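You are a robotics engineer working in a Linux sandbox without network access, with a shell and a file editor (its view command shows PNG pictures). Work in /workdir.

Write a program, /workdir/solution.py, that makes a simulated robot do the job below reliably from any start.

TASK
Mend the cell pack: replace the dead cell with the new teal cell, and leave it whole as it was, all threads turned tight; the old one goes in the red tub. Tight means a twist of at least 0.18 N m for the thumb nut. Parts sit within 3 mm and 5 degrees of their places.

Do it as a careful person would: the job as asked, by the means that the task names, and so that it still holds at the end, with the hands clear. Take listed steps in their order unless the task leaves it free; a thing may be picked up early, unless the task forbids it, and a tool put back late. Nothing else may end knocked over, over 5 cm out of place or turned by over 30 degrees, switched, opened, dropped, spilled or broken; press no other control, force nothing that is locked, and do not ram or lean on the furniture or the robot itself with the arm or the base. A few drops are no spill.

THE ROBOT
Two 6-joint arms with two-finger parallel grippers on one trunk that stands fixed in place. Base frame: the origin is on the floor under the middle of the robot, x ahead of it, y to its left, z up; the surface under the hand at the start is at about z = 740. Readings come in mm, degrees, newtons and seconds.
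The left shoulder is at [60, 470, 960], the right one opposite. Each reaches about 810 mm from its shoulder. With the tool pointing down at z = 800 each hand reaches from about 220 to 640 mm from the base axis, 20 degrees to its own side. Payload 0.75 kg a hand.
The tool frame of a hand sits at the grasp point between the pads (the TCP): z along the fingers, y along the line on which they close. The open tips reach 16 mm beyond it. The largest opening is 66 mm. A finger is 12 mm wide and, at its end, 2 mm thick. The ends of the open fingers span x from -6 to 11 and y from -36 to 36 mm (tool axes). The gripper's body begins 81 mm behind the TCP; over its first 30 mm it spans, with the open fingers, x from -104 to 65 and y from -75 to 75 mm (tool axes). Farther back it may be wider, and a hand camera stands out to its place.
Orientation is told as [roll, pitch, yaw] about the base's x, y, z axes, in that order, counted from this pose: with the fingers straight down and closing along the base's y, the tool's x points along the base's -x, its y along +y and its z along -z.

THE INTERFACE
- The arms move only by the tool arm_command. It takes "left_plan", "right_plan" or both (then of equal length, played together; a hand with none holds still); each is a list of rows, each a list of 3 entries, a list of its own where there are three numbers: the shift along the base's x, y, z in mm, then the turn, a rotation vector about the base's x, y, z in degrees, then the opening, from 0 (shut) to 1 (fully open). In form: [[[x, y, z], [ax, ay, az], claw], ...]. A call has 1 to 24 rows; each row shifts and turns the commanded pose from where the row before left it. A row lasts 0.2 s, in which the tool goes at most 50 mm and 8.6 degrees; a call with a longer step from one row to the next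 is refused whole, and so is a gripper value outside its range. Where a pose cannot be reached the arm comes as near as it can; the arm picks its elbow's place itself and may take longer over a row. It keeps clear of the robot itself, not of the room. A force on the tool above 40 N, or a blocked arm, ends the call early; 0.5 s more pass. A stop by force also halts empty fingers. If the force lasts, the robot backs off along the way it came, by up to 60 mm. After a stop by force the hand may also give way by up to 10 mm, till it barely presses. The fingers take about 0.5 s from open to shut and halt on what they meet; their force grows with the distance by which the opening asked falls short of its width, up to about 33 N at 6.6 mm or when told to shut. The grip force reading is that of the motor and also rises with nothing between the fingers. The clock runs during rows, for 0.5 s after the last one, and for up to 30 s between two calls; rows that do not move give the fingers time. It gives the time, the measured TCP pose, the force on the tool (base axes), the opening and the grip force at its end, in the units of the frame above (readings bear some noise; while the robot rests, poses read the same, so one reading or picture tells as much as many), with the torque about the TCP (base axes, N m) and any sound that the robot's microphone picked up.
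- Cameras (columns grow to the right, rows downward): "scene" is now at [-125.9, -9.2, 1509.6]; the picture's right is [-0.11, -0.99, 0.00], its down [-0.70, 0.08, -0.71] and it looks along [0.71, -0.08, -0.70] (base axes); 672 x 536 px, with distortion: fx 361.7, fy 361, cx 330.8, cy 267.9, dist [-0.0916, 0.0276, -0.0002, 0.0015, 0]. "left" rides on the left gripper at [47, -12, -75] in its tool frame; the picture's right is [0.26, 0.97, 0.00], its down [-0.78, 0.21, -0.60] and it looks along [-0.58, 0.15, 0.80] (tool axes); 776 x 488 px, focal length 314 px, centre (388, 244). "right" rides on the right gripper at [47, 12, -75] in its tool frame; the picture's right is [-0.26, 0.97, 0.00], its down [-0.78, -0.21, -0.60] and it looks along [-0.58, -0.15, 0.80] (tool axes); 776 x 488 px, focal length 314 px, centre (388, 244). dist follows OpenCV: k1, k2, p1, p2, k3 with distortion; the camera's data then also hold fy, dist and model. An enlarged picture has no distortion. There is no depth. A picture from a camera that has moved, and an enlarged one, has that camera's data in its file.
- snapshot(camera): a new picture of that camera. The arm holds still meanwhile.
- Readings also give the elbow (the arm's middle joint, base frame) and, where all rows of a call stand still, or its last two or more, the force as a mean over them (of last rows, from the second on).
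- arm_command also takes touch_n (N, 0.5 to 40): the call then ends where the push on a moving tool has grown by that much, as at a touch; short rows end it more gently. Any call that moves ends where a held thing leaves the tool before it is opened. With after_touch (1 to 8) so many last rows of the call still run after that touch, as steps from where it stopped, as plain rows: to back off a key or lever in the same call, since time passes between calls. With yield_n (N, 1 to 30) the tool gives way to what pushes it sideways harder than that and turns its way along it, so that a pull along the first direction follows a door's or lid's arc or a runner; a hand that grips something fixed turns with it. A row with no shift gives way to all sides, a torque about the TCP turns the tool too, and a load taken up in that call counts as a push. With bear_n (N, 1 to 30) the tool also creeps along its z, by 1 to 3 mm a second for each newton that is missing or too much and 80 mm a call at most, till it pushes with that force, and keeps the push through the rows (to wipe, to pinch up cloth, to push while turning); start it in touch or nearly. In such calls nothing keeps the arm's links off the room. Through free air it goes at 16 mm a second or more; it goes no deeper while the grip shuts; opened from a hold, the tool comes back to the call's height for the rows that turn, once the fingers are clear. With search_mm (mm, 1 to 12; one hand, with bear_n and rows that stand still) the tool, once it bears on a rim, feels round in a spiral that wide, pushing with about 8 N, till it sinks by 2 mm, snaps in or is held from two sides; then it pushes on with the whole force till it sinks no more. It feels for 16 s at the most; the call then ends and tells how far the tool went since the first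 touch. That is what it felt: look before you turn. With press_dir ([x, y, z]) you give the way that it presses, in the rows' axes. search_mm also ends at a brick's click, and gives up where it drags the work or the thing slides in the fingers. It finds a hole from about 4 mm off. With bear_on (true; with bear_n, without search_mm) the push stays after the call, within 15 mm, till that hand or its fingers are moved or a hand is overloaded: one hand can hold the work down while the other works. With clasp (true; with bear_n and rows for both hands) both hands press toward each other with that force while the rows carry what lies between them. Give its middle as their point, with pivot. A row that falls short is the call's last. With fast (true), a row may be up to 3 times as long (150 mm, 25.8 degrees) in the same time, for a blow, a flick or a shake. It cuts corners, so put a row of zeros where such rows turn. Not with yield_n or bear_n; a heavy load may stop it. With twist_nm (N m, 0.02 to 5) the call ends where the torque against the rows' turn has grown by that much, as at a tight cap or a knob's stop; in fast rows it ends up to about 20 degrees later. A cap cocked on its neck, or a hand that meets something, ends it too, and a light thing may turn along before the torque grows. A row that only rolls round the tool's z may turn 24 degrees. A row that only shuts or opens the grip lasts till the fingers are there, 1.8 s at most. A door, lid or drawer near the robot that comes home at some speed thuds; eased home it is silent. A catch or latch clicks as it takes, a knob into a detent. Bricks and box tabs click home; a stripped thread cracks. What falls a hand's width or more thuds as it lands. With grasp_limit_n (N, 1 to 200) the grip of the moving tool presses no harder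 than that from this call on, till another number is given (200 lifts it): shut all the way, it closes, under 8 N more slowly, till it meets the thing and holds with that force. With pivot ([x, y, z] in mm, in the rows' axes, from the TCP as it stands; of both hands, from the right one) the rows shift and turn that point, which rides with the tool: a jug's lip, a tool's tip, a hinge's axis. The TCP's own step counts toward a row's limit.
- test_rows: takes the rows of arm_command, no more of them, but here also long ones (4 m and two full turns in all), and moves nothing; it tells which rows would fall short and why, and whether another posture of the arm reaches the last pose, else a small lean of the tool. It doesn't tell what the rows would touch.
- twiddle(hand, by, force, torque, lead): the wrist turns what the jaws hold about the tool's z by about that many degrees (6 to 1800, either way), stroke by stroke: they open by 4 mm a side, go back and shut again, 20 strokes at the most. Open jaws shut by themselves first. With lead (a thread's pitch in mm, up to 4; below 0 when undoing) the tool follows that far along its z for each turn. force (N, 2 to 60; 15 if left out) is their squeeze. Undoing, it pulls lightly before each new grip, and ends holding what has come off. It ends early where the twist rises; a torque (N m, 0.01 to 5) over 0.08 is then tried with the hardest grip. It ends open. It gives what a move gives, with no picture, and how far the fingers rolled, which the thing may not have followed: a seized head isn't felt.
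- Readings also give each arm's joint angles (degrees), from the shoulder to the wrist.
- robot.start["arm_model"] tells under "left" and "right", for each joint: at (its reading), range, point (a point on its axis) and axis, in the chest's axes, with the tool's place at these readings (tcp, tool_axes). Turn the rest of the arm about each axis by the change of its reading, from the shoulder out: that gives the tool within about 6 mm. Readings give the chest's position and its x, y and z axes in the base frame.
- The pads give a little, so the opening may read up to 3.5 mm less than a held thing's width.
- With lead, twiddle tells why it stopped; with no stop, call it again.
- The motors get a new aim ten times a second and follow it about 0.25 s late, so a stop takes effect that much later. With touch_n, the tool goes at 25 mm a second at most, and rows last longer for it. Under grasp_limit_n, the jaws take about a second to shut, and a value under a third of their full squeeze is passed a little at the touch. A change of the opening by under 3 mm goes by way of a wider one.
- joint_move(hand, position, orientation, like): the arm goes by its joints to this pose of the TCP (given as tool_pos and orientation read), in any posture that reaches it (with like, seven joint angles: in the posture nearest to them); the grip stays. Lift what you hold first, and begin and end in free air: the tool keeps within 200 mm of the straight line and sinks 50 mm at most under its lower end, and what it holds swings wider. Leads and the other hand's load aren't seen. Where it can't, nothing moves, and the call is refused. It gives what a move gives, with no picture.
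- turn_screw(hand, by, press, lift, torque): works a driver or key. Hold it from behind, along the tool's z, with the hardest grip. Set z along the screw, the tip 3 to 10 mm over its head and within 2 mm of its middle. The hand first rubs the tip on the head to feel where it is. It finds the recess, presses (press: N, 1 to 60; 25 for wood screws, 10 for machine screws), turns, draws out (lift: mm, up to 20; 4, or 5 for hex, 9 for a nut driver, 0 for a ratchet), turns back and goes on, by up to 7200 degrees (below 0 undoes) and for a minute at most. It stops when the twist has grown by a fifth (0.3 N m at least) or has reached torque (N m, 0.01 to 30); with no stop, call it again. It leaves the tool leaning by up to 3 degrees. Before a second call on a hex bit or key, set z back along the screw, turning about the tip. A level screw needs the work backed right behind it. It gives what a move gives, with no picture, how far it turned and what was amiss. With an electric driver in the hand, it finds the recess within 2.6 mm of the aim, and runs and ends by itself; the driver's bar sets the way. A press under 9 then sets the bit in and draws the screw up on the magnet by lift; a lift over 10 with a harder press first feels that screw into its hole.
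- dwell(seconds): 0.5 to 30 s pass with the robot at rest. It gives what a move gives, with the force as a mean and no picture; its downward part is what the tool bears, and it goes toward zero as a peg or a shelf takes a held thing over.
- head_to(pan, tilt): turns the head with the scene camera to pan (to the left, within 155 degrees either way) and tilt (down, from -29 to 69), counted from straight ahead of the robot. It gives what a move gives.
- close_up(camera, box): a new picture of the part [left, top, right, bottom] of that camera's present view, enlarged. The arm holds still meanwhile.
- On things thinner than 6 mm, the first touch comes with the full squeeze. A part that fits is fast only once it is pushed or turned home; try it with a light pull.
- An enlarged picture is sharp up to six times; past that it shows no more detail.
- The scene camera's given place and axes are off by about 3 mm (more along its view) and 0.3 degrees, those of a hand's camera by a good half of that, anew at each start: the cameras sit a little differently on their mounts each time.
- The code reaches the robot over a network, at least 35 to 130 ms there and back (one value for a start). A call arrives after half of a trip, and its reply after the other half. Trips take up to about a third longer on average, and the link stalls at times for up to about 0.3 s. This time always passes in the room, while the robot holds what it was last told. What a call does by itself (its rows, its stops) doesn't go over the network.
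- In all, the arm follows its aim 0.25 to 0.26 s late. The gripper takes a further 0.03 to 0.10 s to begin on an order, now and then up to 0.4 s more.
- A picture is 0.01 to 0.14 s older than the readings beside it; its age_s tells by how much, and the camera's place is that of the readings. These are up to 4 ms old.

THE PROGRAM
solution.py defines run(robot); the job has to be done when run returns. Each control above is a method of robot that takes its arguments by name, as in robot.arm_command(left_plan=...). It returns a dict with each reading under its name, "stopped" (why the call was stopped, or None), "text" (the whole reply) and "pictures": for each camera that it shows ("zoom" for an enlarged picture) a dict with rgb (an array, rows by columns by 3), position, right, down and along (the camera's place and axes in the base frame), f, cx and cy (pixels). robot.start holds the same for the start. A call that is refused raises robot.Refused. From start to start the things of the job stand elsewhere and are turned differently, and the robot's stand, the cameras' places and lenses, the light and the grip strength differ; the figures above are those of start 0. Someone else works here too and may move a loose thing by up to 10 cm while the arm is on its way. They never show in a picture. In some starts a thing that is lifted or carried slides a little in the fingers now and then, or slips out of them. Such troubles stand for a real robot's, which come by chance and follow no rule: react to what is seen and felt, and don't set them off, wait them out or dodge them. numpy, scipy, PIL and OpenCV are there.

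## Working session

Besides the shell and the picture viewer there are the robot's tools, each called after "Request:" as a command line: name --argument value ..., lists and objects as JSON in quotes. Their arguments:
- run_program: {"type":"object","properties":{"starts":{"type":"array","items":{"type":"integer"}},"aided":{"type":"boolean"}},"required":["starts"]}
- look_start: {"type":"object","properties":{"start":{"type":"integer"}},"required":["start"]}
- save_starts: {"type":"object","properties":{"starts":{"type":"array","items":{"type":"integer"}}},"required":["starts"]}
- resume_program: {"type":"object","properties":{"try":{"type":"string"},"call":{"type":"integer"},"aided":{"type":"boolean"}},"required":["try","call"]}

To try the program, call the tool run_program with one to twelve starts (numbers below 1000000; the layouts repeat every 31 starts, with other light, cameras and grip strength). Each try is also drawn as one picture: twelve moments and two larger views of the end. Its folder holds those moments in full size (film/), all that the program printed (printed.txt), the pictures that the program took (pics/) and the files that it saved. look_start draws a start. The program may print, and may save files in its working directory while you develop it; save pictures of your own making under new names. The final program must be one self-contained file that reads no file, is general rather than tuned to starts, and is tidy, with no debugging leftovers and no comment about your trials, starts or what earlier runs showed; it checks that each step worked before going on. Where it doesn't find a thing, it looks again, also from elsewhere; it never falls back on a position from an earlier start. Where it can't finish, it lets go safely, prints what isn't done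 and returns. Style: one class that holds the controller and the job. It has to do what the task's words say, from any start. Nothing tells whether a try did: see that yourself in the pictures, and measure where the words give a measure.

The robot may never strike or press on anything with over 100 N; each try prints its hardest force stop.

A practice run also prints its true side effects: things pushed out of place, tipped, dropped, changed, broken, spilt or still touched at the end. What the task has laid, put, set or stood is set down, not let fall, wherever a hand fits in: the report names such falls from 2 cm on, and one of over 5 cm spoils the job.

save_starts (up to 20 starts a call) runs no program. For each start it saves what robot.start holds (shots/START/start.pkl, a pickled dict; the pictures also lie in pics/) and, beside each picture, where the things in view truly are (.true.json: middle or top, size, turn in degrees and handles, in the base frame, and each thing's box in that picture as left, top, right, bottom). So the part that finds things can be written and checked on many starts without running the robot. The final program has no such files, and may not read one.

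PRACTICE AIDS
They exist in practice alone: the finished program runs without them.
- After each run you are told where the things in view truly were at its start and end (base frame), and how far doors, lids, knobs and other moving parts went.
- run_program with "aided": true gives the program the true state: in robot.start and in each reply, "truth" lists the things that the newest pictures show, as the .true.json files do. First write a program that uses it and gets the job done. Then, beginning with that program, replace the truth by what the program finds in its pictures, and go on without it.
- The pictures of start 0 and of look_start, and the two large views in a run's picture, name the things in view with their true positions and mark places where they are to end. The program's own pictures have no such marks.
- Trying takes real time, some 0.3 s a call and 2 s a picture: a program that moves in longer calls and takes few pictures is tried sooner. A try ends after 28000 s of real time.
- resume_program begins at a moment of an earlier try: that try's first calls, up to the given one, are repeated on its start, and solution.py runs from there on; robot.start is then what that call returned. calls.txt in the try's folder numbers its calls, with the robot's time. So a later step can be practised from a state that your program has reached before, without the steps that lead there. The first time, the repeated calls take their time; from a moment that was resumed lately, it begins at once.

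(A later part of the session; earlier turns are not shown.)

```bash
cd /workdir && cat src/e_move.py src/f_plan.py
```

```text
    # ------------------------------------------------------------ moving

    def take(self, reading):
        """Take in the readings that a call gave back."""
        self.reading = reading
        for hand, arm in self.arms.items():
            angles = np.array(reading[hand + "_joint angles"])[JOINTS]
            tool, rates = self.chain(hand, angles)
            # The tool's pose is read more finely than the joints are.
            angles = angles + np.linalg.solve(rates.T @ rates + np.eye(6), rates.T @ gap(self.read_tool(hand), tool))
            keep = np.exp(-norm(angles - arm.angles) / 40)
            slot = self.slots[hand, "drift"]
            self.state[slot] *= keep
            self.doubt[slot] *= keep
            self.doubt[:, slot] *= keep
            self.loosen((hand, "drift"), DRIFT * np.sqrt(1 - keep ** 2))
            arm.angles = angles
        return reading

    def solve(self, hand, goal, angles=None):
        """The joint readings that put the tool truly at the goal, or None if it is out of reach."""
        arm = self.arms[hand]
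        angles = arm.angles if angles is None else angles
        for _ in range(30):
            tool, rates = self.true_tool(hand, angles)
            miss = gap(goal, tool)
            if norm(miss) < 0.02:
                within = (angles > arm.limits[:, 0] + 1).all() and (angles < arm.limits[:, 1] - 1).all()
                return angles if within else None
            step = np.linalg.solve(rates.T @ rates + 1e-3 * np.eye(6), rates.T @ miss)
            angles = angles + step * min(1, 25 / np.abs(step).max())
        return None

    def command(self, hand, aims, **options):
        """Send the motors' aims, one row each, dividing steps that are too long; whether all rows ran."""
        arm = self.arms[hand]
        longest = 3 if options.get("fast") else 1
        ends = [arm.aim]
        for aim in aims:
            step = gap(self.chain(hand, aim)[0], self.chain(hand, ends[-1])[0])
            parts = int(max(norm(step[:3]) / 45, norm(step[3:]) / 8, max(abs(aim - ends[-1])) / 8) / longest) + 1
            ends += list(np.linspace(ends[-1], aim, parts + 1)[1:])
        for first in range(1, len(ends), 24):
            rows = []
            for arm.aim in ends[first:first + 24]:
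                step = gap(self.chain(hand, arm.aim)[0], arm.sent)
                shift, turn = step[:3].round(1), step[3:].round(2)
                arm.sent[:3, :3] = pose(turn=turn)[:3, :3] @ arm.sent[:3, :3]
                arm.sent[:3, 3] += shift
                rows.append([shift.tolist(), turn.tolist(), float(arm.claw)])
            stopped = self.take(self.robot.arm_command(**{hand + "_plan": rows}, **options))["stopped"]
            if stopped:
                arm.aim = arm.angles + self.trailing(hand, arm.angles)[0]
                arm.sent = self.chain(hand, arm.aim)[0]
                arm.unsure += np.diag(np.square([0] * 6 + REBASED))
            name = self.held(hand)
            if name and (self.reading[hand + "_opening"] < 2 or "left the tool" in (stopped or "")):
                self.hand_over(name, None, [5] * 6)
                raise Mishap("the %s has slipped from the fingers" % name, name)
            if stopped and "torque grew" in stopped:
                return False
            if stopped:
                raise Mishap("the %s arm was %s" % (hand, stopped))
        return True

    def trailing(self, hand, angles):
        """By how much the joints trail their aims: the steady part, and the part that opposes their way."""
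        reach = -np.degrees(self.chain(hand, angles)[1][2, 1]) / 400
        shoulder = np.eye(6)[1]
        return self.arms[hand].offset - 1.25 * reach * shoulder, SLACK + 0.85 * reach * shoulder

    def lag(self, hand):
        arm = self.arms[hand]
        return arm.aim - self.trailing(hand, arm.angles)[0] - arm.angles

    def follow(self, hand, path, free=True, **options):
        """Lead the joints along a path, each aim ahead by what friction holds that joint back."""
        arm = self.arms[hand]
        start = before = arm.angles
        slack = self.trailing(hand, start)[1]
        lead, aims = np.clip(self.lag(hand), -slack, slack), []
        for angles in path:
            steady, slack = self.trailing(hand, angles)
            lead = np.where(np.abs(angles - before) > 0.02, slack * np.sign(angles - before), lead)
            aims.append(angles + steady + lead)
            before = angles
        done = self.command(hand, aims + aims[-1:], **options)
        if done and free:
            self.adapt(hand, self.lag(hand) - lead, np.abs(arm.angles - start) > 0.4)
        return done

    def adapt(self, hand, surplus, moved):
        """Put what the moved joints trail too much down to their offsets and to the error of the aim."""
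        arm = self.arms[hand]
        tool, rates = self.chain(hand, arm.angles)
        effects = np.c_[np.eye(6), inv(rates)[:, :3], inv(rates)[:, 3:] @ tool[:3, :3]]
        arm.unsure += np.diag([0.06] * 9 + [0.01] * 3) ** 2
        shared = arm.unsure @ effects[moved].T
        gain = shared @ inv(effects[moved] @ shared + 0.3 ** 2 * np.eye(moved.sum()))
        change = gain @ np.clip(surplus, -1.5, 1.5)[moved]
        arm.unsure -= gain @ shared.T
        arm.offset, arm.aim = arm.offset + change[:6], arm.aim - effects[:, 6:] @ change[6:]
        arm.sent = self.chain(hand, arm.aim)[0]

    def line(self, hand, goals, step):
        """The joints' path for straight moves of the tool to a goal, or through several, in steps of so many mm."""
        start, path, angles = self.where(hand), [], None
        for goal in np.reshape(goals, (-1, 4, 4)):
            way = gap(goal, start)
            for share in np.linspace(0, 1, int(max(norm(way[:3]) / step, norm(way[3:]) / min(step, 7))) + 2)[1:]:
                between = pose(turn=share * way[3:]) @ start
                between[:3, 3] = start[:3, 3] + share * way[:3]
                angles = self.solve(hand, between, angles)
                if angles is None:
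                    raise Mishap("the %s hand cannot reach its goal" % hand)
                path.append(angles)
            start = goal
        return path

    def move(self, hand, goal, step=25, **options):
        return self.follow(hand, self.line(hand, goal, step), **options)

    def settle(self, hand, goal, within=1.0, beyond=TIP, weights=np.diag([1, 1, 0.6, 0.6, 0.6, 1]), tries=10):
        """Edge the tool toward the goal till the weighted miss of a point so far beyond the TCP is small.

        A joint that breaks loose stops a little at random, so only those move that do more good than harm.
        """
        arm = self.arms[hand]
        for left in range(tries, -1, -1):
            tool, rates = self.true_tool(hand, arm.angles)
            miss = weights @ gap(goal @ pose((0, 0, beyond)), tool @ pose((0, 0, beyond)))
            if norm(miss) < within * (1.5 - 0.5 * left / tries) or not left:
                return
            if norm(self.reading[hand + "_contact_force"]) > 28:
                raise Mishap("the %s hand has met something" % hand)
            rates[:3] += np.cross(np.radians(rates[3:].T), beyond * tool[:3, 2]).T
            rates = weights @ rates
            steps = [np.linalg.solve((rates * use).T @ (rates * use) + 0.02 * np.eye(6), (rates * use).T @ miss)
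                     for use in itertools.product((1, 0), repeat=6) if any(use)]
            step = min(steps, key=lambda s: np.hypot(norm(miss - rates @ s), norm(rates * SCATTER * (s != 0))))
            steady, slack = self.trailing(hand, arm.angles)
            way = np.sign(step)
            aim = arm.angles + steady + step + way * slack
            run_up = aim - way * (np.abs(step) < 0.4) * (2 * slack + np.abs(step) + 0.6)
            start = arm.angles
            self.command(hand, [run_up] * 2 + [aim] * 2)
            self.adapt(hand, start + step - arm.angles, way != 0)

    def grip(self, hand, opening, **options):
        """Set the jaws to this opening; gives the opening that they come to."""
        arm = self.arms[hand]
        arm.claw = min(opening / SPAN, 1)
        self.command(hand, [arm.aim] * 2, **options)
        return self.reading[hand + "_opening"]

    def roll(self, hand, opening, to, rows, **options):
        """Set the jaws, then turn the last joint alone to this angle (anticlockwise from above is up)."""
        arm = self.arms[hand]
        arm.claw = opening / SPAN
        return self.command(hand, np.linspace(arm.aim, np.r_[arm.aim[:5], to * arm.sense], rows), fast=True, **options)

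    def load(self, hand):
        """The points of what a hand holds, in the tool's frame."""
        name = self.held(hand)
        return apply(inv(self.where(hand)) @ self.where(name), KINDS[name].points) if name else np.zeros((0, 3))

    def rise(self, hand):
        top = aloft(self.where(hand), self.load(hand))
        if top[2, 3] > self.where(hand)[2, 3] + 6:
            self.move(hand, top, 15)

    def travel(self, hand, goal):
        """Rise above all things and swing over to the goal, staying that high."""
        self.rise(hand)
        start, load = self.arms[hand].angles, self.load(hand)
        goal = aloft(goal, load)
        end = self.solve(hand, goal, self.posture(hand, goal)[0])
        if end is None:
            raise Mishap("the %s hand cannot reach its goal" % hand)
        path = []
        for angles in np.linspace(start, end, int(np.abs((end - start) / (4, 4, 5, 7, 7, 7)).max()) + 3)[1:]:
            higher = self.solve(hand, aloft(self.true_tool(hand, angles)[0], load), angles)
            path.append(angles if higher is None else higher)
        self.follow(hand, path)

    def make_way(self, busy=None):
        """Park the hands, but for the busy one, beside their shoulders."""
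        for hand, arm in self.arms.items():
            goal = tool_at(arm.shoulder + (200, 90 * np.sign(arm.shoulder[1]), 110), 0)
            if hand != busy and norm(gap(goal, self.where(hand))) > 30:
                self.travel(hand, goal)

    # ------------------------------------------------------------ planning

    def reach(self, points, hand=None):
        """How far points lie from a shoulder, seen from above."""
        return norm(points[..., :2] - self.arms[hand or self.main].shoulder[:2], axis=-1)

    def posture(self, hand, tool):
        """Roughly the joint angles for a pose, with the elbow up, and how far the wrist is from the shoulder."""
        wrist = apply(tool, (0, 0, -WRIST)) - self.arms[hand].shoulder
        rise = np.degrees(np.arcsin(wrist[2] / norm(wrist)))
        bend = np.degrees(np.arccos(min(norm(wrist) / 606, 0.99)))
        forearm = (yawed(heading(wrist)) @ pose(turn=(0, bend - rise, 0)))[:3, :3]
        (across_x, across_y, ahead), (_, _, aside), (_, _, up) = forearm.T @ tool[:3, :3]
        hand_joints = np.degrees([np.arctan2(-aside, -up), np.arccos(ahead), np.arctan2(-across_y, -across_x)])
        angles = np.r_[-heading(wrist), 79 - rise - bend, 11 + 2 * bend, hand_joints]
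        angles[[0, 3, 5]] *= self.arms[hand].sense
        return angles, norm(wrist)

    def obstacles(self, *ignored):
        """The points of the known things on the table, but for these and what is on them."""
        points = [apply(self.where(name), cloud(thing.solids)) for name, thing in self.things.items()
                  if name not in ignored and thing.on not in ignored + HANDS]
        return cKDTree(np.concatenate(points + [np.zeros((1, 3))]))

    def strain(self, hand, name, place, hold, obstacles, short=2.5, gape=WIDE):
        """How awkward it is to grip or release a thing at a place and to rise from there; inf if it can't be.

        The table may stop the fingertips so far short of their goal.
        """
        tool, cost = place @ hold, 0
        for stop in (tool, aloft(tool, apply(inv(hold), KINDS[name].points[::7]))):
            angles, stretch = self.posture(hand, stop)
            if stretch > STRETCH or not 11 < angles[4] < 115 or abs(angles[3]) > 100 or abs(angles[5]) > 162:
                return np.inf
            if angles[1] > 60 and self.solve(hand, raised(stop, -6), angles) is None:
                return np.inf
            cost += excess(angles[1], 60, 7) + excess(-angles[4], -22, 8)
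            cost += excess(stretch, 545, 40) + excess(-angles[4], -40, 25) + (angles[3] / 60) ** 2
        fingers, palm = fingers_at(tool, KINDS[name].girth + gape), apply(tool, PALM)
        if fingers[:, 2].min() < TABLE - short or palm[:, 2].min() < TABLE + 22:
            return np.inf
        points = np.r_[fingers, palm]
        known, vague = (tree.query(points, distance_upper_bound=25)[0].min() for tree in (obstacles, self.clutter))
        cost += (angles[5] / 160) ** 2 + excess(-known, -25, 10) + excess(-vague, -25, 20)
        return cost if known > 3.5 else np.inf

    def best_grip(self, hand, name, holds, then=None):
        """The easiest of these ways to grip a thing, with its cost; `then` is its next place, on the pack."""
        obstacles, later = self.obstacles(name, self.things[name].on or name), self.obstacles(name, "pack")
        here = self.where(name)
        here = raised(here, max(TABLE - apply(here, KINDS[name].points)[:, 2].min(), 0))
        options = [(off_middle(hold) / 40 + (0 if then is None else self.strain(hand, name, then, hold, later)), hold)
                   for hold in holds]
        return cheapest(options, lambda hold: self.strain(hand, name, here, hold, obstacles, 3, NARROW))

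    def room(self, name):
        """A function that tells how far points are from all but the table that is free for this thing."""
        free = self.ground.reshape(MAP_SHAPE) & (morph(self.unseen.reshape(MAP_SHAPE), cv2.MORPH_OPEN, 2) == 0)
        free = np.pad(free[1:-1, 1:-1], 1)

        def squares(points):
            index = np.clip(((points - MAP[0])[..., :2] / MAP_STEP).round(), 0, np.array(MAP_SHAPE) - 1)
            return index[..., 0].astype(int), index[..., 1].astype(int)

        kept = [apply(place, KINDS[other].points) for other, place in self.reserved.items() if other != name]
        free[squares(np.concatenate(kept + [self.obstacles(name).data]))] = False
        distance = MAP_STEP * cv2.distanceTransform(free.astype(np.uint8), cv2.DIST_L2, 5)
        return lambda points: distance[squares(points)]

    def best_spot(self, hand, name, hold):
        """The best free place on the table for a thing that is held so, with its cost."""
        room, obstacles, options = self.room(name), self.obstacles(name), []
        grid = np.mgrid[200:800:15, -800:800:15, TABLE:TABLE + 1].reshape(3, -1).T
        grid = grid[(room(grid) > 20) & (self.reach(grid) > 300)]
        costs = (excess(np.abs(self.reach(grid) - 440), 50, 40) + 10 * (self.reach(grid) > HANDY + 25)
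                 + norm(grid - self.where("pack")[:3, 3], axis=1) / 400)
        wanted = 70 if "cell" in name else 40
        for yaw in range(0, 360, 15):
            margins = room(grid[:, None] + apply(yawed(yaw), cloud(KINDS[name].solids, 12))).min(1)
            options += [(cost + excess(-margin, -wanted, 0.375 * wanted), (yaw, point))
                        for cost, margin, point in zip(costs, margins, grid) if margin > 12]

        def extra(option):
            place = yawed(*option)
            tips = apply(place @ hold, np.array(on_fingers(np.array([0, 5, TIP]), KINDS[name].girth + WIDE)))
            if room(tips).min() <= 4:
                return np.inf
            facing = yawed(heading(option[1] - self.arms[self.main].shoulder), option[1]) if name in ROUND else place
            fetching = min(self.strain(self.main, name, facing, grip, obstacles) for grip in grips(name, step=180))
            return self.strain(hand, name, place, hold, obstacles, 8) + fetching

        cost, option = cheapest(options, extra)
        return cost, option and yawed(*option)

    def best_in_tub(self, hand, name):
        """The pose, in the tub's frame, in which the held cell touches the floor and lies flattest."""
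        tub, hold, options = self.where("tub"), inv(self.where(name)) @ self.where(hand), []
        bearing = heading(tub[:3, 3] - self.arms[hand].shoulder)
        for turn, lean in itertools.product(range(-40, 41, 10), range(0, 76, 3)):
            lying = inv(tub) @ tool_at((0, 0, 0), bearing + turn, lean) @ inv(hold)
            along = yawed(heading(lying[:3, 2]))[:3, 0]
            lying[:2, 3] = -30 * along[:2]
            lying = raised(lying, 4 - apply(lying, KINDS[name].points)[:, 2].min())
            fall = apply(lying, (0, 0, 32.5))[2] - 13
            for x, y in itertools.product(range(-24, 25, 8), repeat=2):
                margin = ((58, 48) - np.abs((x, y)) - 35 * np.abs(along[:2]) - 9 * np.abs(along[1::-1])).min()
                if margin > 3:
                    options.append((excess(fall, 8, 6) + excess(-margin, -12, 7), pose((x, y, 0)) @ lying))
        obstacles = self.obstacles(name)
        return cheapest(options, lambda place: self.strain(hand, name, tub @ place, hold, obstacles))[1]

    def best_for_pack(self):
        """The nearest place for the pack at which both nuts are handy, with free table all the way there."""
        here, room, options = self.where("pack"), self.room("pack"), []
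        plate = cloud([block("plate", 116, 40, 0, 0)], 12)
        shifts = np.mgrid[-180:181:10, -180:181:10, :1].reshape(3, -1).T
        for turn in range(-40, 41, 10):
            far = self.reach(shifts[:, None] + apply(here @ yawed(turn), [(x, 0, 0) for x in POSTS])).max(1)
            margins = [room(share * shifts[:, None] + apply(here @ yawed(share * turn), plate)).min(1)
                       for share in (0, 0.25, 0.5, 0.75, 1)]
            costs = (excess(far, HANDY - 10, 25) + norm(shifts, axis=1) / 80 + abs(turn) / 40
                     + excess(-margins[-1], -25, 15) + 1.5 * (shifts.any(1) | bool(turn)))
            passable = np.min(margins, 0) >= np.minimum(margins[0], 12)
            options += [(cost, (turn, shift)) for cost, shift in zip(costs[passable], shifts[passable])]
        turn, shift = min(options, key=lambda pair: pair[0])[1]
        return pose(shift) @ here @ yawed(turn)
```

```bash
cd /workdir && cat src/g_handle.py
```

```text
    # ------------------------------------------------------------ handling

    def look_at(self, hand, point, turn=0):
        """A picture of a point from a hand above it, or as near as the hand comes, turned by so much."""
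        self.make_way(hand)
        shoulder = self.arms[hand].shoulder
        yaw = heading(point - shoulder) + turn
        spot = apply(yawed(yaw, point), (-55, 0, 0))
        spot = shoulder + (spot - shoulder) * min(1, HANDY / self.reach(spot, hand))
        short = norm((point - spot)[:2]) - 55
        self.travel(hand, tool_at((*spot[:2], CEILING + 35), heading(point - spot), min(short / 8, 25)))
        if not self.held(hand) and self.arms[hand].claw < 1:
            self.grip(hand, SPAN)
        return self.look(hand)

    def bringing(self, hand, place):
        """The tool's pose that brings the held thing to this place."""
        return place @ inv(self.where(self.held(hand))) @ self.where(hand)

    def hover(self, hand, name, hold):
        """Bring the open jaws above a thing, and see that it lies still."""
        if hold is None:
            raise Mishap("the %s cannot be gripped where it is" % name, name)
        self.make_way(hand)
        self.grip(hand, KINDS[name].girth + (19 if "cell" in name and self.things[name].on else WIDE))
        self.travel(hand, self.where(name) @ hold)
        if self.where(hand)[2, 3] > (self.where(name) @ hold)[2, 3] + 55:
            self.confirm(self.look(hand), self.things[name].on or name)
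            self.move(hand, raised(self.where(name) @ hold, 35), 20)
        if all(self.confirm(self.look(hand), name) > 2.5 for _ in range(4)):
            raise Mishap("the %s does not lie still" % name, name)

    def descend(self, hand, goal):
        way = gap(goal, self.where(hand))
        if norm(way[:2]) > 6:
            self.move(hand, raised(goal, -way[2]), 8)
        if way[2] < -6:
            self.move(hand, raised(goal, 1), 8)
        self.settle(hand, goal, 1.2)

    def seize(self, hand, name, hold):
        """Close the jaws on a thing, with the tool at this pose in its frame."""
        self.hover(hand, name, hold)
        goal, girth, loose = self.where(name) @ hold, KINDS[name].girth, self.things[name].on is None
        if loose and self.obstacles(name).query(fingers_at(goal, girth + WIDE))[0].min() < 6:
            self.grip(hand, girth + NARROW)
        if loose and name == "board":
            # The board is so thin that the fingertips have to rest on the table.
            self.descend(hand, raised(goal, 4))
            self.move(hand, raised(goal, -1.5), 2, free=False)
        else:
            self.descend(hand, goal)
        if abs(self.grip(hand, 0) - girth) > 3.5:
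            raise Mishap("the jaws have missed the %s" % name, name)
        if loose:
            view = self.look(hand)
            if not self.check_grip(view, name):
                raise Mishap("the %s has moved before the jaws shut" % name, name)
            if name == "new cell" and tilt(self.where(name)) > 45:
                self.check_poles(view, name)

    def pick(self, hand, name, hold):
        """Take a thing from the table, or draw it straight up off the pack."""
        self.seize(hand, name, hold)
        guided = self.things[name].on == "pack"
        self.hand_over(name, hand, [1] * 6)
        if guided:
            self.move(hand, raised(self.where(hand), 58 if "cell" in name else 36), 4, free=False)
        self.rise(hand)
        self.check_grip(self.look(hand), name)

    def fetch(self, name, leans, onward):
        """Pick a loose thing up in the easiest way; onward(hand, hold) gives the cost of what is to follow."""
        def plan(hands):
            options = []
            for hand, lean in itertools.product(hands, leans):
                cost, hold = self.best_grip(hand, name, any_grips(name, lean))
                if hold is not None:
                    options.append((cost + abs(lean) / 40 + 2 * (hand != self.main), (hand, hold)))
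            return cheapest(options, lambda option: onward(*option))[1] or (self.main, None)

        self.confirm(self.look_at(self.main, self.where(name)[:3, 3]), name)
        hand, hold = plan(HANDS)
        if hand != self.main:
            self.calibrate(hand)
            hand, hold = plan([hand])
        if hold is None:
            self.sweep_clear(self.main, name)
        self.pick(hand, name, hold)

    def sweep_clear(self, hand, name):
        """Sweep a part that lies against the pack away from it: the shut fingertips push it, or ride on it and drag it."""
        pack, girth, obstacles = self.where("pack"), KINDS[name].girth, self.obstacles(name)
        x, y, _ = apply(inv(pack), self.where(name)[:3, 3])
        outward = pack @ yawed(90 * np.sign(y), (x, 0, 0))
        first = max(abs(y) - girth / 2 - 8, 27)
        stops = [outward @ pose((out, 0, np.interp(out, (42, 50), (8, -1)))) for out in np.arange(first, 75, 3)
                 if self.ground[np.argmin(norm(MAP - apply(outward, (out + 20, 0, 0)), axis=1))]]
        if not stops or abs(x) > 180:
            return
        holds = [pose(turn=(0, lean, 0)) @ tool_at((0, 0, 0), yaw) @ pose((-PAD, 0, -TIP))
                 for lean in (10, 20, 30) for yaw in range(0, 360, 30)]
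        hold = cheapest([(0, hold) for hold in holds],
                        lambda hold: self.strain(hand, name, raised(stops[0], 10), hold, obstacles, gape=-girth))[1]
        if hold is not None:
            self.grip(hand, 0)
            self.travel(hand, stops[0] @ hold)
            self.descend(hand, raised(stops[0] @ hold, 16))
            self.move(hand, [stop @ hold for stop in stops], 4, free=False)
            self.rise(hand)

    def turn_over(self, hand):
        """Pass the board, held face down, to the other hand, which rolls it over by its end and gives it back."""
        name, helper = "board", HANDS[hand == "left"]
        obstacles = self.obstacles(name)
        across = heading(self.arms[helper].shoulder - self.arms[hand].shoulder)
        slope = yawed(across, (430, 0, CEILING + 80)) @ pose(turn=(0, -45, 0))
        hold = inv(self.where(name)) @ self.where(hand)
        place = min((slope @ yawed(turn) @ FACE_DOWN for turn in (0, 180)), key=lambda option: (
            self.strain(hand, name, option, hold, obstacles) + (inv(slope) @ option @ hold)[0, 3] / 10))
        self.travel(hand, place @ hold)
        self.check_grip(self.look(hand), name)
        self.move(hand, self.bringing(hand, place))
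        ends = [inv(place) @ slope @ tool_at((82, 0, 8), 180, 90) @ yawed(turn) @ pose((-PAD, 0, 0)) for turn in (-90, 90)]
        end = min(ends, key=lambda option: abs(self.posture(helper, place @ option)[0][5]))
        self.grip(helper, 50)
        self.travel(helper, place @ end @ pose((0, 0, -80)))
        self.take_over(helper, name, end, 6)
        angle = self.arms[helper].angles[5] * self.arms[helper].sense
        self.roll(helper, 0, angle - 180 * np.sign(angle), 24)
        for distance in (55, 45):
            hold = min(grips(name), key=lambda grip: norm(gap(self.where(name) @ grip, self.where(hand))[3:]))
            self.move(hand, self.where(name) @ hold @ pose((0, 0, -distance)))
            self.check_grip(self.look(hand), name)
        self.take_over(hand, name, hold, KINDS[name].girth)
        self.make_way(hand)

    def take_over(self, hand, name, hold, width):
        """Grip a thing, where it is so wide, in the other hand, which then lets go and backs off."""
        other = self.things[name].on
        self.move(hand, self.where(name) @ hold, 8)
        self.settle(hand, self.where(name) @ hold, 1.5)
        if abs(self.grip(hand, 0) - width) > 4:
            raise Mishap("the jaws have missed the %s" % name)
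        self.hand_over(name, hand, [6, 6, 6, 4, 4, 4])
        self.grip(other, SPAN)
        self.move(other, self.where(other) @ pose((0, 0, -65)), 10)

    def let_go(self, hand, onto):
        """Open the jaws and draw them up off the thing."""
        self.relax(hand)
        self.hand_over(self.held(hand), onto, [1] * 6)
        self.grip(hand, self.reading[hand + "_opening"] + 17)
        self.move(hand, raised(self.where(hand), 35), 8)

    def put_down(self, hand, place):
        """Lower the held thing, from above its place, till it rests there, and let go."""
        self.move(hand, raised(self.bringing(hand, place), 25), 20)
        self.check_grip(self.look(hand), self.held(hand))
        goal = self.bringing(hand, place)
        self.move(hand, raised(goal, 8), 6)
        self.settle(hand, raised(goal, 8), 3)
        self.move(hand, raised(goal, -3), 2.5, free=False)
        self.let_go(hand, None)

    def lay_aside(self, hand):
        """Set the held thing down, right side up, on a free part of the table."""
        name = self.held(hand)
        if name == "board" and tilt(inv(self.where(name)) @ self.where(hand)) < 60:
            self.turn_over(hand)
        place = self.best_spot(hand, name, inv(self.where(name)) @ self.where(hand))[1]
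        if place is None:
            raise RuntimeError("there is no room for the %s" % name)
        self.travel(hand, self.bringing(hand, place))
        self.put_down(hand, place)
        rest = self.where(name)
        self.note(name, None, yawed(heading(rest[:3, 0]), (*rest[:2, 3], TABLE)), [1, 1, 0.1, 0.1, 0.1, 1])
        self.confirm(self.look(hand), name)

    def rub(self, hand, goal, radius):
        """Lead the tool round the goal in a widening spiral, and back to it."""
        spiral = [pose(yawed(50 * i)[:3, 0] * radius * (i + 8) / 28) @ goal for i in range(21)]
        path = [self.solve(hand, stop) for stop in spiral + [goal]]
        self.follow(hand, [angles for angles in path if angles is not None], free=False)

    def dip(self, hand, goal, beyond, half_length):
        """Pass downward through the goal by the shoulder alone, so that no other joint slips astray."""
        def shouldered(angles, drop):
            return angles + np.eye(6)[1] * drop / -way[2]

        angles = self.line(hand, goal, 25)[-1]
        way = np.radians(np.cross(self.true_tool(hand, angles)[1][3:, 1],
                                  apply(goal, (0, 0, beyond)) - self.arms[hand].shoulder))
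        weights = np.diag([1, 1, 0.22, 0.3, 0.3, np.radians(half_length)])
        weights[:2, 2] = -way[:2] / way[2]
        self.settle(hand, self.true_tool(hand, shouldered(angles, -4))[0], 0.55, beyond, weights)
        angles = self.arms[hand].angles
        drop = self.where(hand)[2, 3] - goal[2, 3] + 7
        self.follow(hand, np.linspace(angles, shouldered(angles, drop), 8)[1:], free=False)

    def seat(self, hand, place, entry):
        """Fit the held part to its place on the pack; so far above that place it meets its guide."""
        def goal(height):
            return self.bringing(hand, self.where("pack") @ raised(place, height))

        def height():
            return self.off_place(name)[2]

        name = self.held(hand)
        half_length = KINDS[name].points[:, 0].max()
        # From right above, a long part would hide the pack from the hand's camera.
        self.travel(hand, goal(entry) @ pose((0, -45 * (half_length > 50), 0)))
        self.confirm(self.look(hand), "pack")
        self.travel(hand, goal(entry))
        for _ in range(6):
            self.move(hand, goal(entry + 6), 10)
            view = self.look(hand)
            self.check_grip(view, name)
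            self.see(view, "pack")
            self.dip(hand, goal(entry), self.load(hand)[:, 2].max(), half_length)
            if height() > entry - 3.5:
                self.rub(hand, goal(entry - 4), 5)
            if height() < entry - 3.5:
                break
        else:
            raise Mishap("the %s does not find its seat" % name)
        if name not in NUTS:
            self.move(hand, goal(-4), 3, free=False)
            if height() > 2:
                self.rub(hand, goal(-6), 3)
        self.let_go(hand, "pack")
        self.note(name, "pack", raised(place, max(height(), 0)), [0.6, 0.6, 1.5, 0.6, 0.6, 0.6])
        self.confirm(self.look(hand), name)
        if not self.is_seated(name):
            raise Mishap("the %s has not gone home" % name)

    def is_seated(self, name):
        return self.things[name].on == "pack" and norm(self.off_place(name)[:3]) < (8.5 if name in NUTS else 2.5)

    def stroke(self, hand, name, height, way, **options):
        """Swing the open jaws back, shut them on a nut so far above its place and turn it by nearly a turn.

        Way 1 undoes the nut and -1 does it up. Gives whether the stroke ran to its end.
        """
        arm = self.arms[hand]
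        self.roll(hand, 40, -164 * way, 16)
        over = self.places[name][:3, 3] + (0, 0, 21 + height)
        goal = self.where("pack") @ tool_at(over, heading(-(inv(self.where("pack")) @ self.where(hand))[:3, 0]))
        if norm(gap(goal, self.where(hand)) * (1, 1, 0.7, 0.6, 0.6, 0)) > 2.4:
            self.descend(hand, goal)
            self.relax(hand)
        else:
            self.command(hand, [arm.aim + 0.6 * (self.line(hand, goal, 25)[-1] - arm.angles)])
        done = self.roll(hand, 0, 164 * way, 24, **options)
        if abs(self.reading[hand + "_opening"] - KINDS[name].girth) > 3.5:
            raise Mishap("the jaws have missed the %s" % name)
        return done

    def relax(self, hand):
        """Take the lead against friction out of the aims: rolling would shake the arm toward it."""
        arm = self.arms[hand]
        self.command(hand, [arm.angles + self.trailing(hand, arm.angles)[0]])
```

```bash
cd /workdir && cat src/h_job.py src/x_dev.py
```

```text
    # ------------------------------------------------------------ the job's steps

    def survey(self):
        """Find the things of the job and map the table."""
        self.note("pack", None, pose(), [1] * 6)
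        self.note("good cells", "pack", pose((0, 0, 13)), [0.01] * 6, row_shape(SOCKETS))
        for name, place in self.places.items():
            self.note(name, "pack", place, [0.01] * 6)
        for name in ("pack", "tub", "new cell"):
            self.find(name)
        self.map_table()
        self.main = min(HANDS, key=lambda hand: self.reach(self.where("pack")[:3, 3], hand))

    def inspect_pack(self):
        """Look at the pack from several sides, which calibrates the arm, and pick out the dead cell."""
        evidence = [[] for _ in SOCKETS]
        for x, turn in ((0, 0), (50, 80), (0, 20), (-50, -80)):
            view = self.look_at(self.main, apply(self.where("pack"), (x, 0, 80)), turn)
            self.see_fingers(view)
            if not self.see(view, "pack"):
                self.confirm(view, "pack")
            self.map_hidden(view)
            evidence = [old + new for old, new in zip(evidence, self.tealness(view))]
        scores = [np.median(values) if len(values) > 8 else np.inf for values in evidence]
        dead = SOCKETS[int(np.argmin(scores))]
        if min(scores) > np.median(scores) - 0.25:
            raise Mishap("no cell looks dead")
        self.places["dead cell"] = self.places["new cell"] = pose((dead, 0, 13))
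        self.note("dead cell", "pack", self.places["dead cell"], [0.01] * 6)
        self.things["good cells"].solids = row_shape(x for x in SOCKETS if x != dead)

    def shift_pack(self, place):
        """Slide the whole pack, held by its cover, to this place."""
        hand = self.main
        for _ in range(4):
            if norm(gap(place, self.where("pack"))) < 18:
                return
            others = self.obstacles("pack")
            hold = min(grips("pack"), key=lambda grip: sum(
                self.strain(hand, "pack", stop, grip, others) for stop in (self.where("pack"), place)))
            self.seize(hand, "pack", hold)
            hold = inv(self.where("pack")) @ self.where(hand)
            self.move(hand, raised(place @ hold, 3), 5, free=False)
            self.relax(hand)
            rest = self.where(hand) @ inv(hold)
            self.note("pack", None, yawed(heading(rest[:3, 0]), (*rest[:2, 3], TABLE)), [3, 3, 0.01, 0.01, 0.01, 2])
            self.grip(hand, 52)
            self.rise(hand)
            self.confirm(self.look(hand), "pack")
        raise Mishap("the pack does not slide to its place")

    def bring_pack_near(self):
        self.home = self.where("pack") if self.home is None else self.home
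        self.reserved = {}
        self.shift_pack(self.best_for_pack())
        for name in ("cover", "board"):
            place = self.best_spot(self.main, name, grips(name)[0])[1]
            self.reserved.update({} if place is None else {name: place})

    def make_handy(self, name):
        """Have a loose part upright on the table, where the main hand can take it from straight above."""
        def onward(hand, hold):
            return 0 if tilt(self.where(name)) > 120 else self.best_spot(hand, name, hold)[0]

        for _ in range(4):
            if self.things[name].on in HANDS:
                self.lay_aside(self.things[name].on)
            level = tilt(self.where(name)) < 10 and self.where(name)[2, 3] < TABLE + 20
            if level and self.best_grip(self.main, name, grips(name))[0] < 10:
                return
            self.fetch(name, range(0, 64, 3), onward)
        raise Mishap("the %s is still hard to get at" % name)

    def calibrate(self, hand):
        for name, turn in (("tub", 0), ("tub", 60), ("pack", 0)):
            view = self.look_at(hand, self.where(name)[:3, 3], turn)
            self.see_fingers(view)
            if not sum(self.see(view, other) for other in ("tub", "pack")):
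                raise Mishap("the %s is not where it was" % name, name)

    def unscrew(self, name):
        """Undo a nut and lift it off its stud, watching that the pack stays behind."""
        def stud():
            return apply(self.where("pack"), self.places[name][:3, 3])

        hand = self.main
        height = self.reach_for_nut(name)
        for count in range(max(round((THREAD + 0.9 - height) / STROKE), 2)):
            self.stroke(hand, name, min(height + STROKE * count, THREAD - 1), 1)
        self.confirm(self.zoom(stud(), 400), "pack")
        low, before = self.where(hand), stud()
        self.move(hand, raised(low, 10), 2.5, free=False)
        self.loosen("pack", [2, 2, 0, 0, 0, 1])
        stays = self.see(self.zoom(stud(), 400), "pack") and norm(stud() - before) < 1.5
        if not stays or self.where(hand)[2, 3] < low[2, 3] + 4:
            self.move(hand, raised(low, -3), 2.5, free=False)
            raise Mishap("the %s is still on its thread" % name)
        self.note(name, hand, inv(grips(name)[0]), [1] * 6)
        self.rise(hand)
        self.roll(hand, 0, 0, 12)
        self.check_grip(self.look(hand), name)

    def reach_for_nut(self, name):
        """Bring the open jaws above a nut on its stud; gives how far it is above its place."""
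        if self.reach(self.where(name)[:3, 3]) > HANDY + 35:
            self.shift_pack(self.best_for_pack())
        self.loosen(name, [0.3, 0.3, 2, 0, 0, 0])
        self.hover(self.main, name, self.best_grip(self.main, name, grips(name))[1])
        self.relax(self.main)
        return self.off_place(name)[2]

    def take_off(self, name):
        """Take a part off the pack and lay it on the table."""
        if self.things[name].on == "pack" and name in NUTS:
            self.unscrew(name)
        elif self.things[name].on == "pack":
            self.pick(self.main, name, self.best_grip(self.main, name, grips(name))[1])
        self.make_handy(name)

    def discard_cell(self):
        """Draw the dead cell out and lay it in the tub."""
        name = "dead cell"
        if name not in self.things:
            return
        if self.things[name].on == "pack":
            self.pick(self.main, name, self.best_grip(self.main, name, grips(name, step=180))[1])
        elif self.things[name].on is None:
            self.fetch(name, (0, 30, 60, 90, -90), lambda *_: 0)
        hand = self.things[name].on
        for _ in range(2):
            self.confirm(self.zoom(self.where("tub")[:3, 3], 330), "tub")
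            place = self.best_in_tub(hand, name)
            if place is None:
                raise RuntimeError("the tub is out of reach")
            self.travel(hand, self.bringing(hand, self.where("tub") @ place))
        self.put_down(hand, self.where("tub") @ place)
        self.find(name)
        if name in self.things:
            raise Mishap("the dead cell has missed the tub")

    def put_on(self, name):
        """Fetch a part from the table and fit it to the pack."""
        hand, place = self.main, self.places[name]
        is_round = KINDS[name].step < 180
        if self.is_seated(name):
            return
        hold = inv(self.where(name)) @ self.where(hand)
        if self.things[name].on != "pack" and not (self.held(hand) and tilt(hold) > 165 and off_middle(hold) < 20):
            self.make_handy(name)
        if not self.held(hand):
            then = None if is_round else self.where("pack") @ place
            self.pick(hand, name, self.best_grip(hand, name, grips(name), then)[1])
        if is_round:
            hold, others = inv(self.where(name)) @ self.where(hand), self.obstacles("pack")
            yaws = np.array([0, 180]) + 90 * (name in NUTS) - heading(-hold[:3, 0])
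            place = min((place @ yawed(yaw) for yaw in yaws),
                        key=lambda turned: self.strain(hand, name, self.where("pack") @ turned, hold, others))
        self.seat(hand, place, (SPACER_TOP if name == "new cell" else STUD_TOP) - place[2, 3])

    def tighten(self, name):
        """Run a nut down till it stiffens; a fresh grip must then soon meet the full twist."""
        hand, arm = self.main, self.arms[self.main]
        for twist in (0.15, TIGHT, TIGHT, TIGHT):
            height = self.reach_for_nut(name)
            strokes = 0
            while self.stroke(hand, name, max(height - STROKE * strokes - 1, 0), -1, twist_nm=twist):
                strokes += 1
                if strokes > 12:
                    raise Mishap("the %s does not take its thread" % name)
            firm = twist == TIGHT and strokes == 0 and arm.angles[5] * arm.sense > 100
            self.grip(hand, 44)
            self.rise(hand)
            self.note(name, "pack", self.places[name], [0.5, 0.5, 1.5, 0.5, 0.5, 0.5])
            self.confirm(self.look(hand), name)
            if firm and self.off_place(name)[2] < 2:
                return
        raise Mishap("the %s does not get tight" % name)

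    def put_pack_back(self):
        self.shift_pack(self.home)

    def persist(self, step, *arguments, mishap=None):
        """Carry out a step, trying again after a mishap."""
        for _ in range(6):
            try:
                if mishap:
                    self.recover(mishap)
                return step(*arguments)
            except Mishap as trouble:
                mishap = trouble
                print("%s; trying again" % mishap)
        raise RuntimeError(str(mishap))

    def recover(self, mishap):
        for hand, arm in self.arms.items():
            if not self.held(hand) and arm.claw == 0:
                self.grip(hand, self.reading[hand + "_opening"] + 17)
            self.rise(hand)
        if mishap.lost:
            self.find(mishap.lost)

    def steps(self):
        return [("find the things", self.survey),
                ("pick out the dead cell", self.inspect_pack),
                ("bring the pack within reach", self.bring_pack_near),
                ("bring the new cell within reach", self.make_handy, "new cell"),
                *[("take off the " + name, self.take_off, name) for name in NUTS + ("cover", "board")],
                ("put the dead cell in the tub", self.discard_cell),
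                *[("fit the " + name, self.put_on, name) for name in ("new cell", "board", "cover")],
                *[(verb + name, step, name) for name in NUTS
                  for verb, step in (("fit the ", self.put_on), ("tighten the ", self.tighten))],
                ("put the pack back", self.put_pack_back),
                ("clear the hands", self.clear_hands)]

    def clear_hands(self):
        for hand in filter(self.held, HANDS):
            self.lay_aside(hand)
        self.make_way()

    def give_up(self):
        """Lay down what is held: on free table if that can be done, else gently on what is right below."""
            self.persist(self.clear_hands, mishap=Mishap("the job is broken off"))
        for hand in filter(self.held, HANDS):
            drop = apply(self.where(hand), self.load(hand))[:, 2].min() - TABLE
            with contextlib.suppress(Mishap):
                self.move(hand, raised(self.where(hand), -drop), 4, free=False, touch_n=8)
            with contextlib.suppress(Mishap):
                self.grip(hand, SPAN)
                self.rise(hand)

    def mend(self):
        """Do the job; if a step fails for good, tell what is left undone."""
        steps = self.steps()
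        try:
            while steps:
                self.persist(*steps[0][1:])
                steps.pop(0)
            print("The pack is mended.")
        except Exception as reason:
            print("Stopped: %s. Not done: %s." % (reason, "; ".join(step[0] for step in steps)))
            self.give_up()


def run(robot):
    Mender(robot).mend()

# ======== development hooks
import pickle as _pk, time as _time, os as _os, glob as _glob, traceback as _tb
from PIL import Image as _Im
np.set_printoptions(precision=2, suppress=True, linewidth=200)
class _Count:
    def __init__(s, r, n=0): s._r = r; s.n = n; s.start = r.start; s.Refused = r.Refused; s.truth = None; s.log = []
    def __getattr__(s, k):
        f = getattr(s._r, k)
        def g(**kw):
            s.n += 1
            if s.n > 1100 or _time.process_time() > 900: raise TimeoutError('dev limit')
            r = f(**kw)
            if r.get('truth'): s.truth = r['truth']
            extra = [l for l in r['text'].split('\n') if not l.startswith(('t:', 'left_', 'right_', 'chest', 'head pan', 'left joints', 'right joints', 'taken', 'stops so far', 'stopped in')) and 'times; it has' not in l]
            if extra or r['stopped']: print('  !', s.n, k, r['stopped'], extra)
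            return r
        return g
_fit = fit
_cur = {}
def fit(view, expected, doubt, trace):
    t = _time.process_time(); r = _fit(view, expected, doubt, trace); m = _cur['m']
    if r is None: print('  fit', m.robot.n, view.camera, _cur.get('name'), 'None')
    else: print('  fit', m.robot.n, view.camera, _cur.get('name'), '%.0f %.2f' % (r.merit, r.share), '' if r.doubt is doubt[0] else 'WIDE', own_gap(r.frame, expected).round(1))
    T = r.frame if r else expected; mk = trace(T, 4)
    im = np.clip(view.smooth, 0, 255).astype(np.uint8).copy(); sc = 1
    if len(mk.points):
        p = pixels(view, apply(T, mk.points)); e, ok = find_edges(view, T, mk, 2.5); d = norm(e - p, axis=1)
        for a, o, dd in zip(p, ok, d): cv2.circle(im, tuple(np.round(a * 16).astype(int)), 12, (0, 255, 0) if o and dd < 1.2 else (255, 0, 255), -1, cv2.LINE_AA, 4)
    _os.makedirs('fits', exist_ok=True); _Im.fromarray(im).save('fits/%04d_%s.jpg' % (m.robot.n, str(_cur.get('name')).replace(' ', '_')), quality=88)
    return r
class Dev(Mender):
    def learn(self, view, name, *a):
        _cur['name'] = name; _cur['m'] = self
        return Mender.learn(self, view, name, *a)
    def dump(self):
        d = {k: v for k, v in self.__dict__.items() if k != 'robot'}
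        d['reading'] = {k: v for k, v in d['reading'].items() if k != 'pictures'}
        return d
    def make_view(self, camera, picture):
        _os.makedirs('views', exist_ok=True)
        p = dict(picture); p['rgb'] = cv2.imencode('.png', np.asarray(p['rgb']))[1]
        _pk.dump((camera, p, {k: v for k, v in self.dump().items() if k not in ('head', 'clutter', 'ground')}, self.robot.truth), open('views/%04d.pkl' % self.robot.n, 'wb'))
        return Mender.make_view(self, camera, picture)
    def mark(self, tag):
        print('MARK', tag, self.robot.n, 't', self.reading['t']); _pk.dump(self.dump(), open('state_%d.pkl' % self.robot.n, 'wb'))
    def command(self, hand, aims, **o):
        r = Mender.command(self, hand, aims, **o); a = self.arms[hand]
        self.robot.log.append((self.robot.n, hand, _cur.get('mode'), len(aims), a.aim.copy(), a.angles.copy(), a.offset.copy()))
        return r
    def settle(self, hand, goal, *a, **k):
        n = self.robot.n; e = gap(goal, self.where(hand)); _cur['mode'] = 'settle'; F = norm(self.reading[hand + '_contact_force'])
        r = Mender.settle(self, hand, goal, *a, **k); _cur['mode'] = None
        print('  settle', n, self.robot.n - n, e[:3].round(1), gap(goal, self.where(hand)).round(1), 'F %.0f %.0f' % (F, norm(self.reading[hand + '_contact_force']))); return r
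    def show(self, h, tag=''):
        r = self.reading; T = inv(self.where('pack')) @ self.where(h); a = self.arms[h]
        print(tag, self.robot.n, r['t'], 'in pack', T[:3, 3], 'z', T[:2, 2] * 57.3, 'yaw %.1f' % heading(-T[:3, 0]), 'F', r[h + '_contact_force'], r[h + '_moment'], 'o', r[h + '_opening'], r[h + '_grip_force'], 'lag', self.lag(h))
    def truth(self, *names):
        for t in self.robot.truth or []:
            if t['name'] in names: print('   truth', t['name'], t.get('centre'), t['yaw'], t.get('tilt'), t.get('foot_top_z'))
    def mark_step(self, i, text):
        self.at = i; self.mark('%d %s' % (i, text))
def _traced(name, fmt):
    f = getattr(Mender, name)
    def g(self, *a, **k):
        t = _time.process_time(); r = f(self, *a, **k)
        s = fmt(self, a, r)
        if s is not None: print(' ', name, self.robot.n, *s, '%.1fs' % (_time.process_time() - t))
        return r
    setattr(Dev, name, g)
def _p(T): return None if T is None else '%s yaw %.0f lean %.0f' % (T[:3, 3].round(), heading(T[:3, 1]) - 90, min(tilt(T), 180 - tilt(T)))
def _inpack(m, h): T = inv(m.where('pack')) @ m.where(h); return T[:3, 3].round(1)
_traced('descend', lambda m, a, r: (a[0], _p(m.where(a[0])), m.arms[a[0]].angles.round()))
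_traced('find', lambda m, a, r: (a[0], a[0] in m.things and (m.things[a[0]].on, _p(m.where(a[0])))))
_traced('seize', lambda m, a, r: (m.reading[a[0] + '_opening'], m.reading[a[0] + '_grip_force']))
_traced('best_spot', lambda m, a, r: (a[0], a[1], '%.1f' % r[0], _p(r[1])))
_traced('take_over', lambda m, a, r: (a[0], m.reading[a[0] + '_opening'], m.arms[a[0]].angles.round()))
_traced('sweep_clear', lambda m, a, r: (_inpack(m, a[0]), _p(m.where(a[0]))))
_traced('best_in_tub', lambda m, a, r: (_p(r),))
_traced('best_for_pack', lambda m, a, r: (gap(r, m.where('pack')).round(),))
_traced('dip', lambda m, a, r: (m.off_place(m.held(a[0]))[:5],))
_traced('rub', lambda m, a, r: (m.off_place(m.held(a[0]))[:5],))
_traced('tealness', lambda m, a, r: ['%d:%.2f' % (len(x), np.median(x) if x else 0) for x in r])
_traced('roll', lambda m, a, r: (_inpack(m, a[0]), 'J6 %.0f' % m.arms[a[0]].angles[5], 'Mz', m.reading[a[0] + '_moment'][2], 'o', m.reading[a[0] + '_opening']))
_traced('move', lambda m, a, r: (m.reading[a[0] + '_contact_force'], gap(a[1][-1], m.where(a[0])).round(1), gap(a[1][-1], a[1][0])[:2].round()) if isinstance(a[1], list) else None)
def job(m, first=0, last=99):
    for i, (text, *step) in enumerate(m.steps()):
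        if first <= i < last: m.mark_step(i, text); m.persist(*step)
def run(robot):
    import sys; out=sys.stdout; sys.stdout=open('log.txt','w',buffering=1)
    if RESUME:
        m = Dev.__new__(Dev); d = '/workdir/runs/' + RESUME[0]
        n = min((int(f.split('_')[-1][:-4]) for f in _glob.glob(d + '/state_*.pkl')), key=lambda n: abs(n - RESUME[1]))
        m.__dict__.update(_pk.load(open(d + '/state_%d.pkl' % n, 'rb'))); m.robot = _Count(robot, RESUME[1])
        if n != RESUME[1]: m.__dict__.update(_pk.load(open(d + '/views/%04d.pkl' % RESUME[1], 'rb'))[2])
        for k, t in m.things.items():
            if k in KINDS: t.solids = KINDS[k].solids
    else:
        m = Dev(_Count(robot))
    try: experiment(m)
    except Exception as e: _tb.print_exc(file=sys.stdout); print('EXC',repr(e),file=out)
    m.mark('end'); _pk.dump(m.robot.log, open('moves.pkl', 'wb')); print('cpu', _time.process_time())
    sys.stdout.close(); sys.stdout=out
```

Request:
resume_program --try "039_start300" --call 318 --aided true

```text
start 300: the program ran to its end; ended at 876 s after 115 calls; force stops 0; side effects: none; picture: runs/041_start300/film.png
truly, at the start (base frame, mm): cell pack base middle [377.0, 39.0, 794.0], turned -76.0 degrees; teal cell middle [361.0, 102.0, 785.0], turned -76.0 degrees; teal cell middle [367.0, 77.0, 785.0], turned -76.0 degrees; teal cell middle [373.0, 52.0, 785.0], turned -76.0 degrees; teal cell middle [548.0, -15.0, 772.0], turned -95.0 degrees; teal cell middle [386.0, 1.0, 785.0], turned -76.0 degrees; teal cell middle [392.0, -24.0, 785.0], turned -76.0 degrees; cell spacer middle [376.0, 39.0, 805.0], turned -76.0 degrees; charge board middle [376.0, 39.0, 823.0], turned -76.0 degrees; pack cover middle [377.0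, 39.0, 832.0], turned -76.0 degrees; thumb nut middle [353.0, 132.0, 844.0], turned -76.0 degrees; thumb nut middle [400.0, -54.0, 844.0], turned -76.0 degrees; dead cell middle [380.0, 27.0, 785.0], turned -76.0 degrees; red tub top [382.0, -228.0, 744.0], turned -90.0 degrees; reject tub middle [382.0, -228.0, 757.0], turned -90.0 degrees; cell holder middle [537.0, -228.0, 750.0], turned -90.0 degrees
truly, at the end (base frame, mm): cell pack base middle [336.0, 126.0, 794.0], turned -76.0 degrees; teal cell middle [321.0, 189.0, 785.0], turned -76.0 degrees; teal cell middle [327.0, 164.0, 785.0], turned -76.0 degrees; teal cell middle [333.0, 138.0, 785.0], turned -76.0 degrees; teal cell middle [558.0, 310.0, 772.0], turned 9.0 degrees; teal cell middle [345.0, 88.0, 785.0], turned -76.0 degrees; teal cell middle [352.0, 63.0, 785.0], turned -76.0 degrees; cell spacer middle [337.0, 126.0, 805.0], turned -76.0 degrees; charge board middle [430.0, 146.0, 745.0], turned -75.0 degrees; pack cover middle [452.0, 183.0, 744.0], turned -74.0 degrees; thumb nut middle [498.0, 160.0, 747.0], turned -19.0 degrees; thumb nut middle [393.0, 326.0, 747.0], turned -110.0 degrees; dead cell middle [339.0, 113.0, 785.0], turned -76.0 degrees; red tub top [382.0, -228.0, 744.0], turned -90.0 degrees; turbine casing middle [362.0, 425.0, 762.0], turned -180.0 degrees; turbine cover middle [527.0, 415.0, 751.0], turned 0.0 degrees
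EXC RuntimeError('the board is not where it was')
```

Request:
resume_program --try "039_start306" --call 350 --aided true

```text
start 306: the program ran to its end; ended at 1025 s after 111 calls; force stops 1, the hardest at 40 N; side effects: none; picture: runs/042_start306/film.png
truly, at the start (base frame, mm): cell pack base middle [526.0, 135.0, 794.0], turned -70.0 degrees; teal cell middle [504.0, 197.0, 785.0], turned -70.0 degrees; teal cell middle [513.0, 172.0, 785.0], turned -70.0 degrees; teal cell middle [522.0, 148.0, 785.0], turned -70.0 degrees; teal cell middle [543.0, -62.0, 772.0], turned -11.0 degrees; teal cell middle [539.0, 99.0, 785.0], turned -70.0 degrees; teal cell middle [548.0, 74.0, 785.0], turned -70.0 degrees; cell spacer middle [526.0, 135.0, 805.0], turned -70.0 degrees; charge board middle [526.0, 135.0, 823.0], turned -70.0 degrees; pack cover middle [526.0, 135.0, 832.0], turned -70.0 degrees; thumb nut middle [494.0, 226.0, 844.0], turned -70.0 degrees; thumb nut middle [559.0, 45.0, 844.0], turned -70.0 degrees; dead cell middle [530.0, 123.0, 785.0], turned -70.0 degrees; red tub top [394.0, -130.0, 744.0], turned 96.0 degrees; reject tub middle [394.0, -130.0, 757.0], turned 96.0 degrees; cell holder middle [537.0, -228.0, 750.0], turned -90.0 degrees
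truly, at the end (base frame, mm): cell pack base middle [426.0, 213.0, 794.0], turned -71.0 degrees; teal cell middle [405.0, 275.0, 785.0], turned -71.0 degrees; teal cell middle [414.0, 250.0, 785.0], turned -71.0 degrees; teal cell middle [422.0, 226.0, 785.0], turned -71.0 degrees; teal cell middle [274.0, 146.0, 772.0], turned 24.0 degrees; teal cell middle [439.0, 177.0, 785.0], turned -71.0 degrees; teal cell middle [448.0, 152.0, 785.0], turned -71.0 degrees; cell spacer middle [427.0, 213.0, 805.0], turned -71.0 degrees; charge board middle [287.0, 13.0, 745.0], turned -89.0 degrees; pack cover middle [349.0, 65.0, 744.0], turned -67.0 degrees; thumb nut middle [513.0, 312.0, 747.0], turned -50.0 degrees; thumb nut middle [541.0, 253.0, 747.0], turned -165.0 degrees; dead cell middle [431.0, 201.0, 785.0], turned -71.0 degrees; red tub top [394.0, -130.0, 744.0], turned 96.0 degrees; reject tub middle [394.0, -130.0, 757.0], turned 96.0 degrees; turbine casing middle [362.0, 425.0, 762.0], turned 180.0 degrees
```

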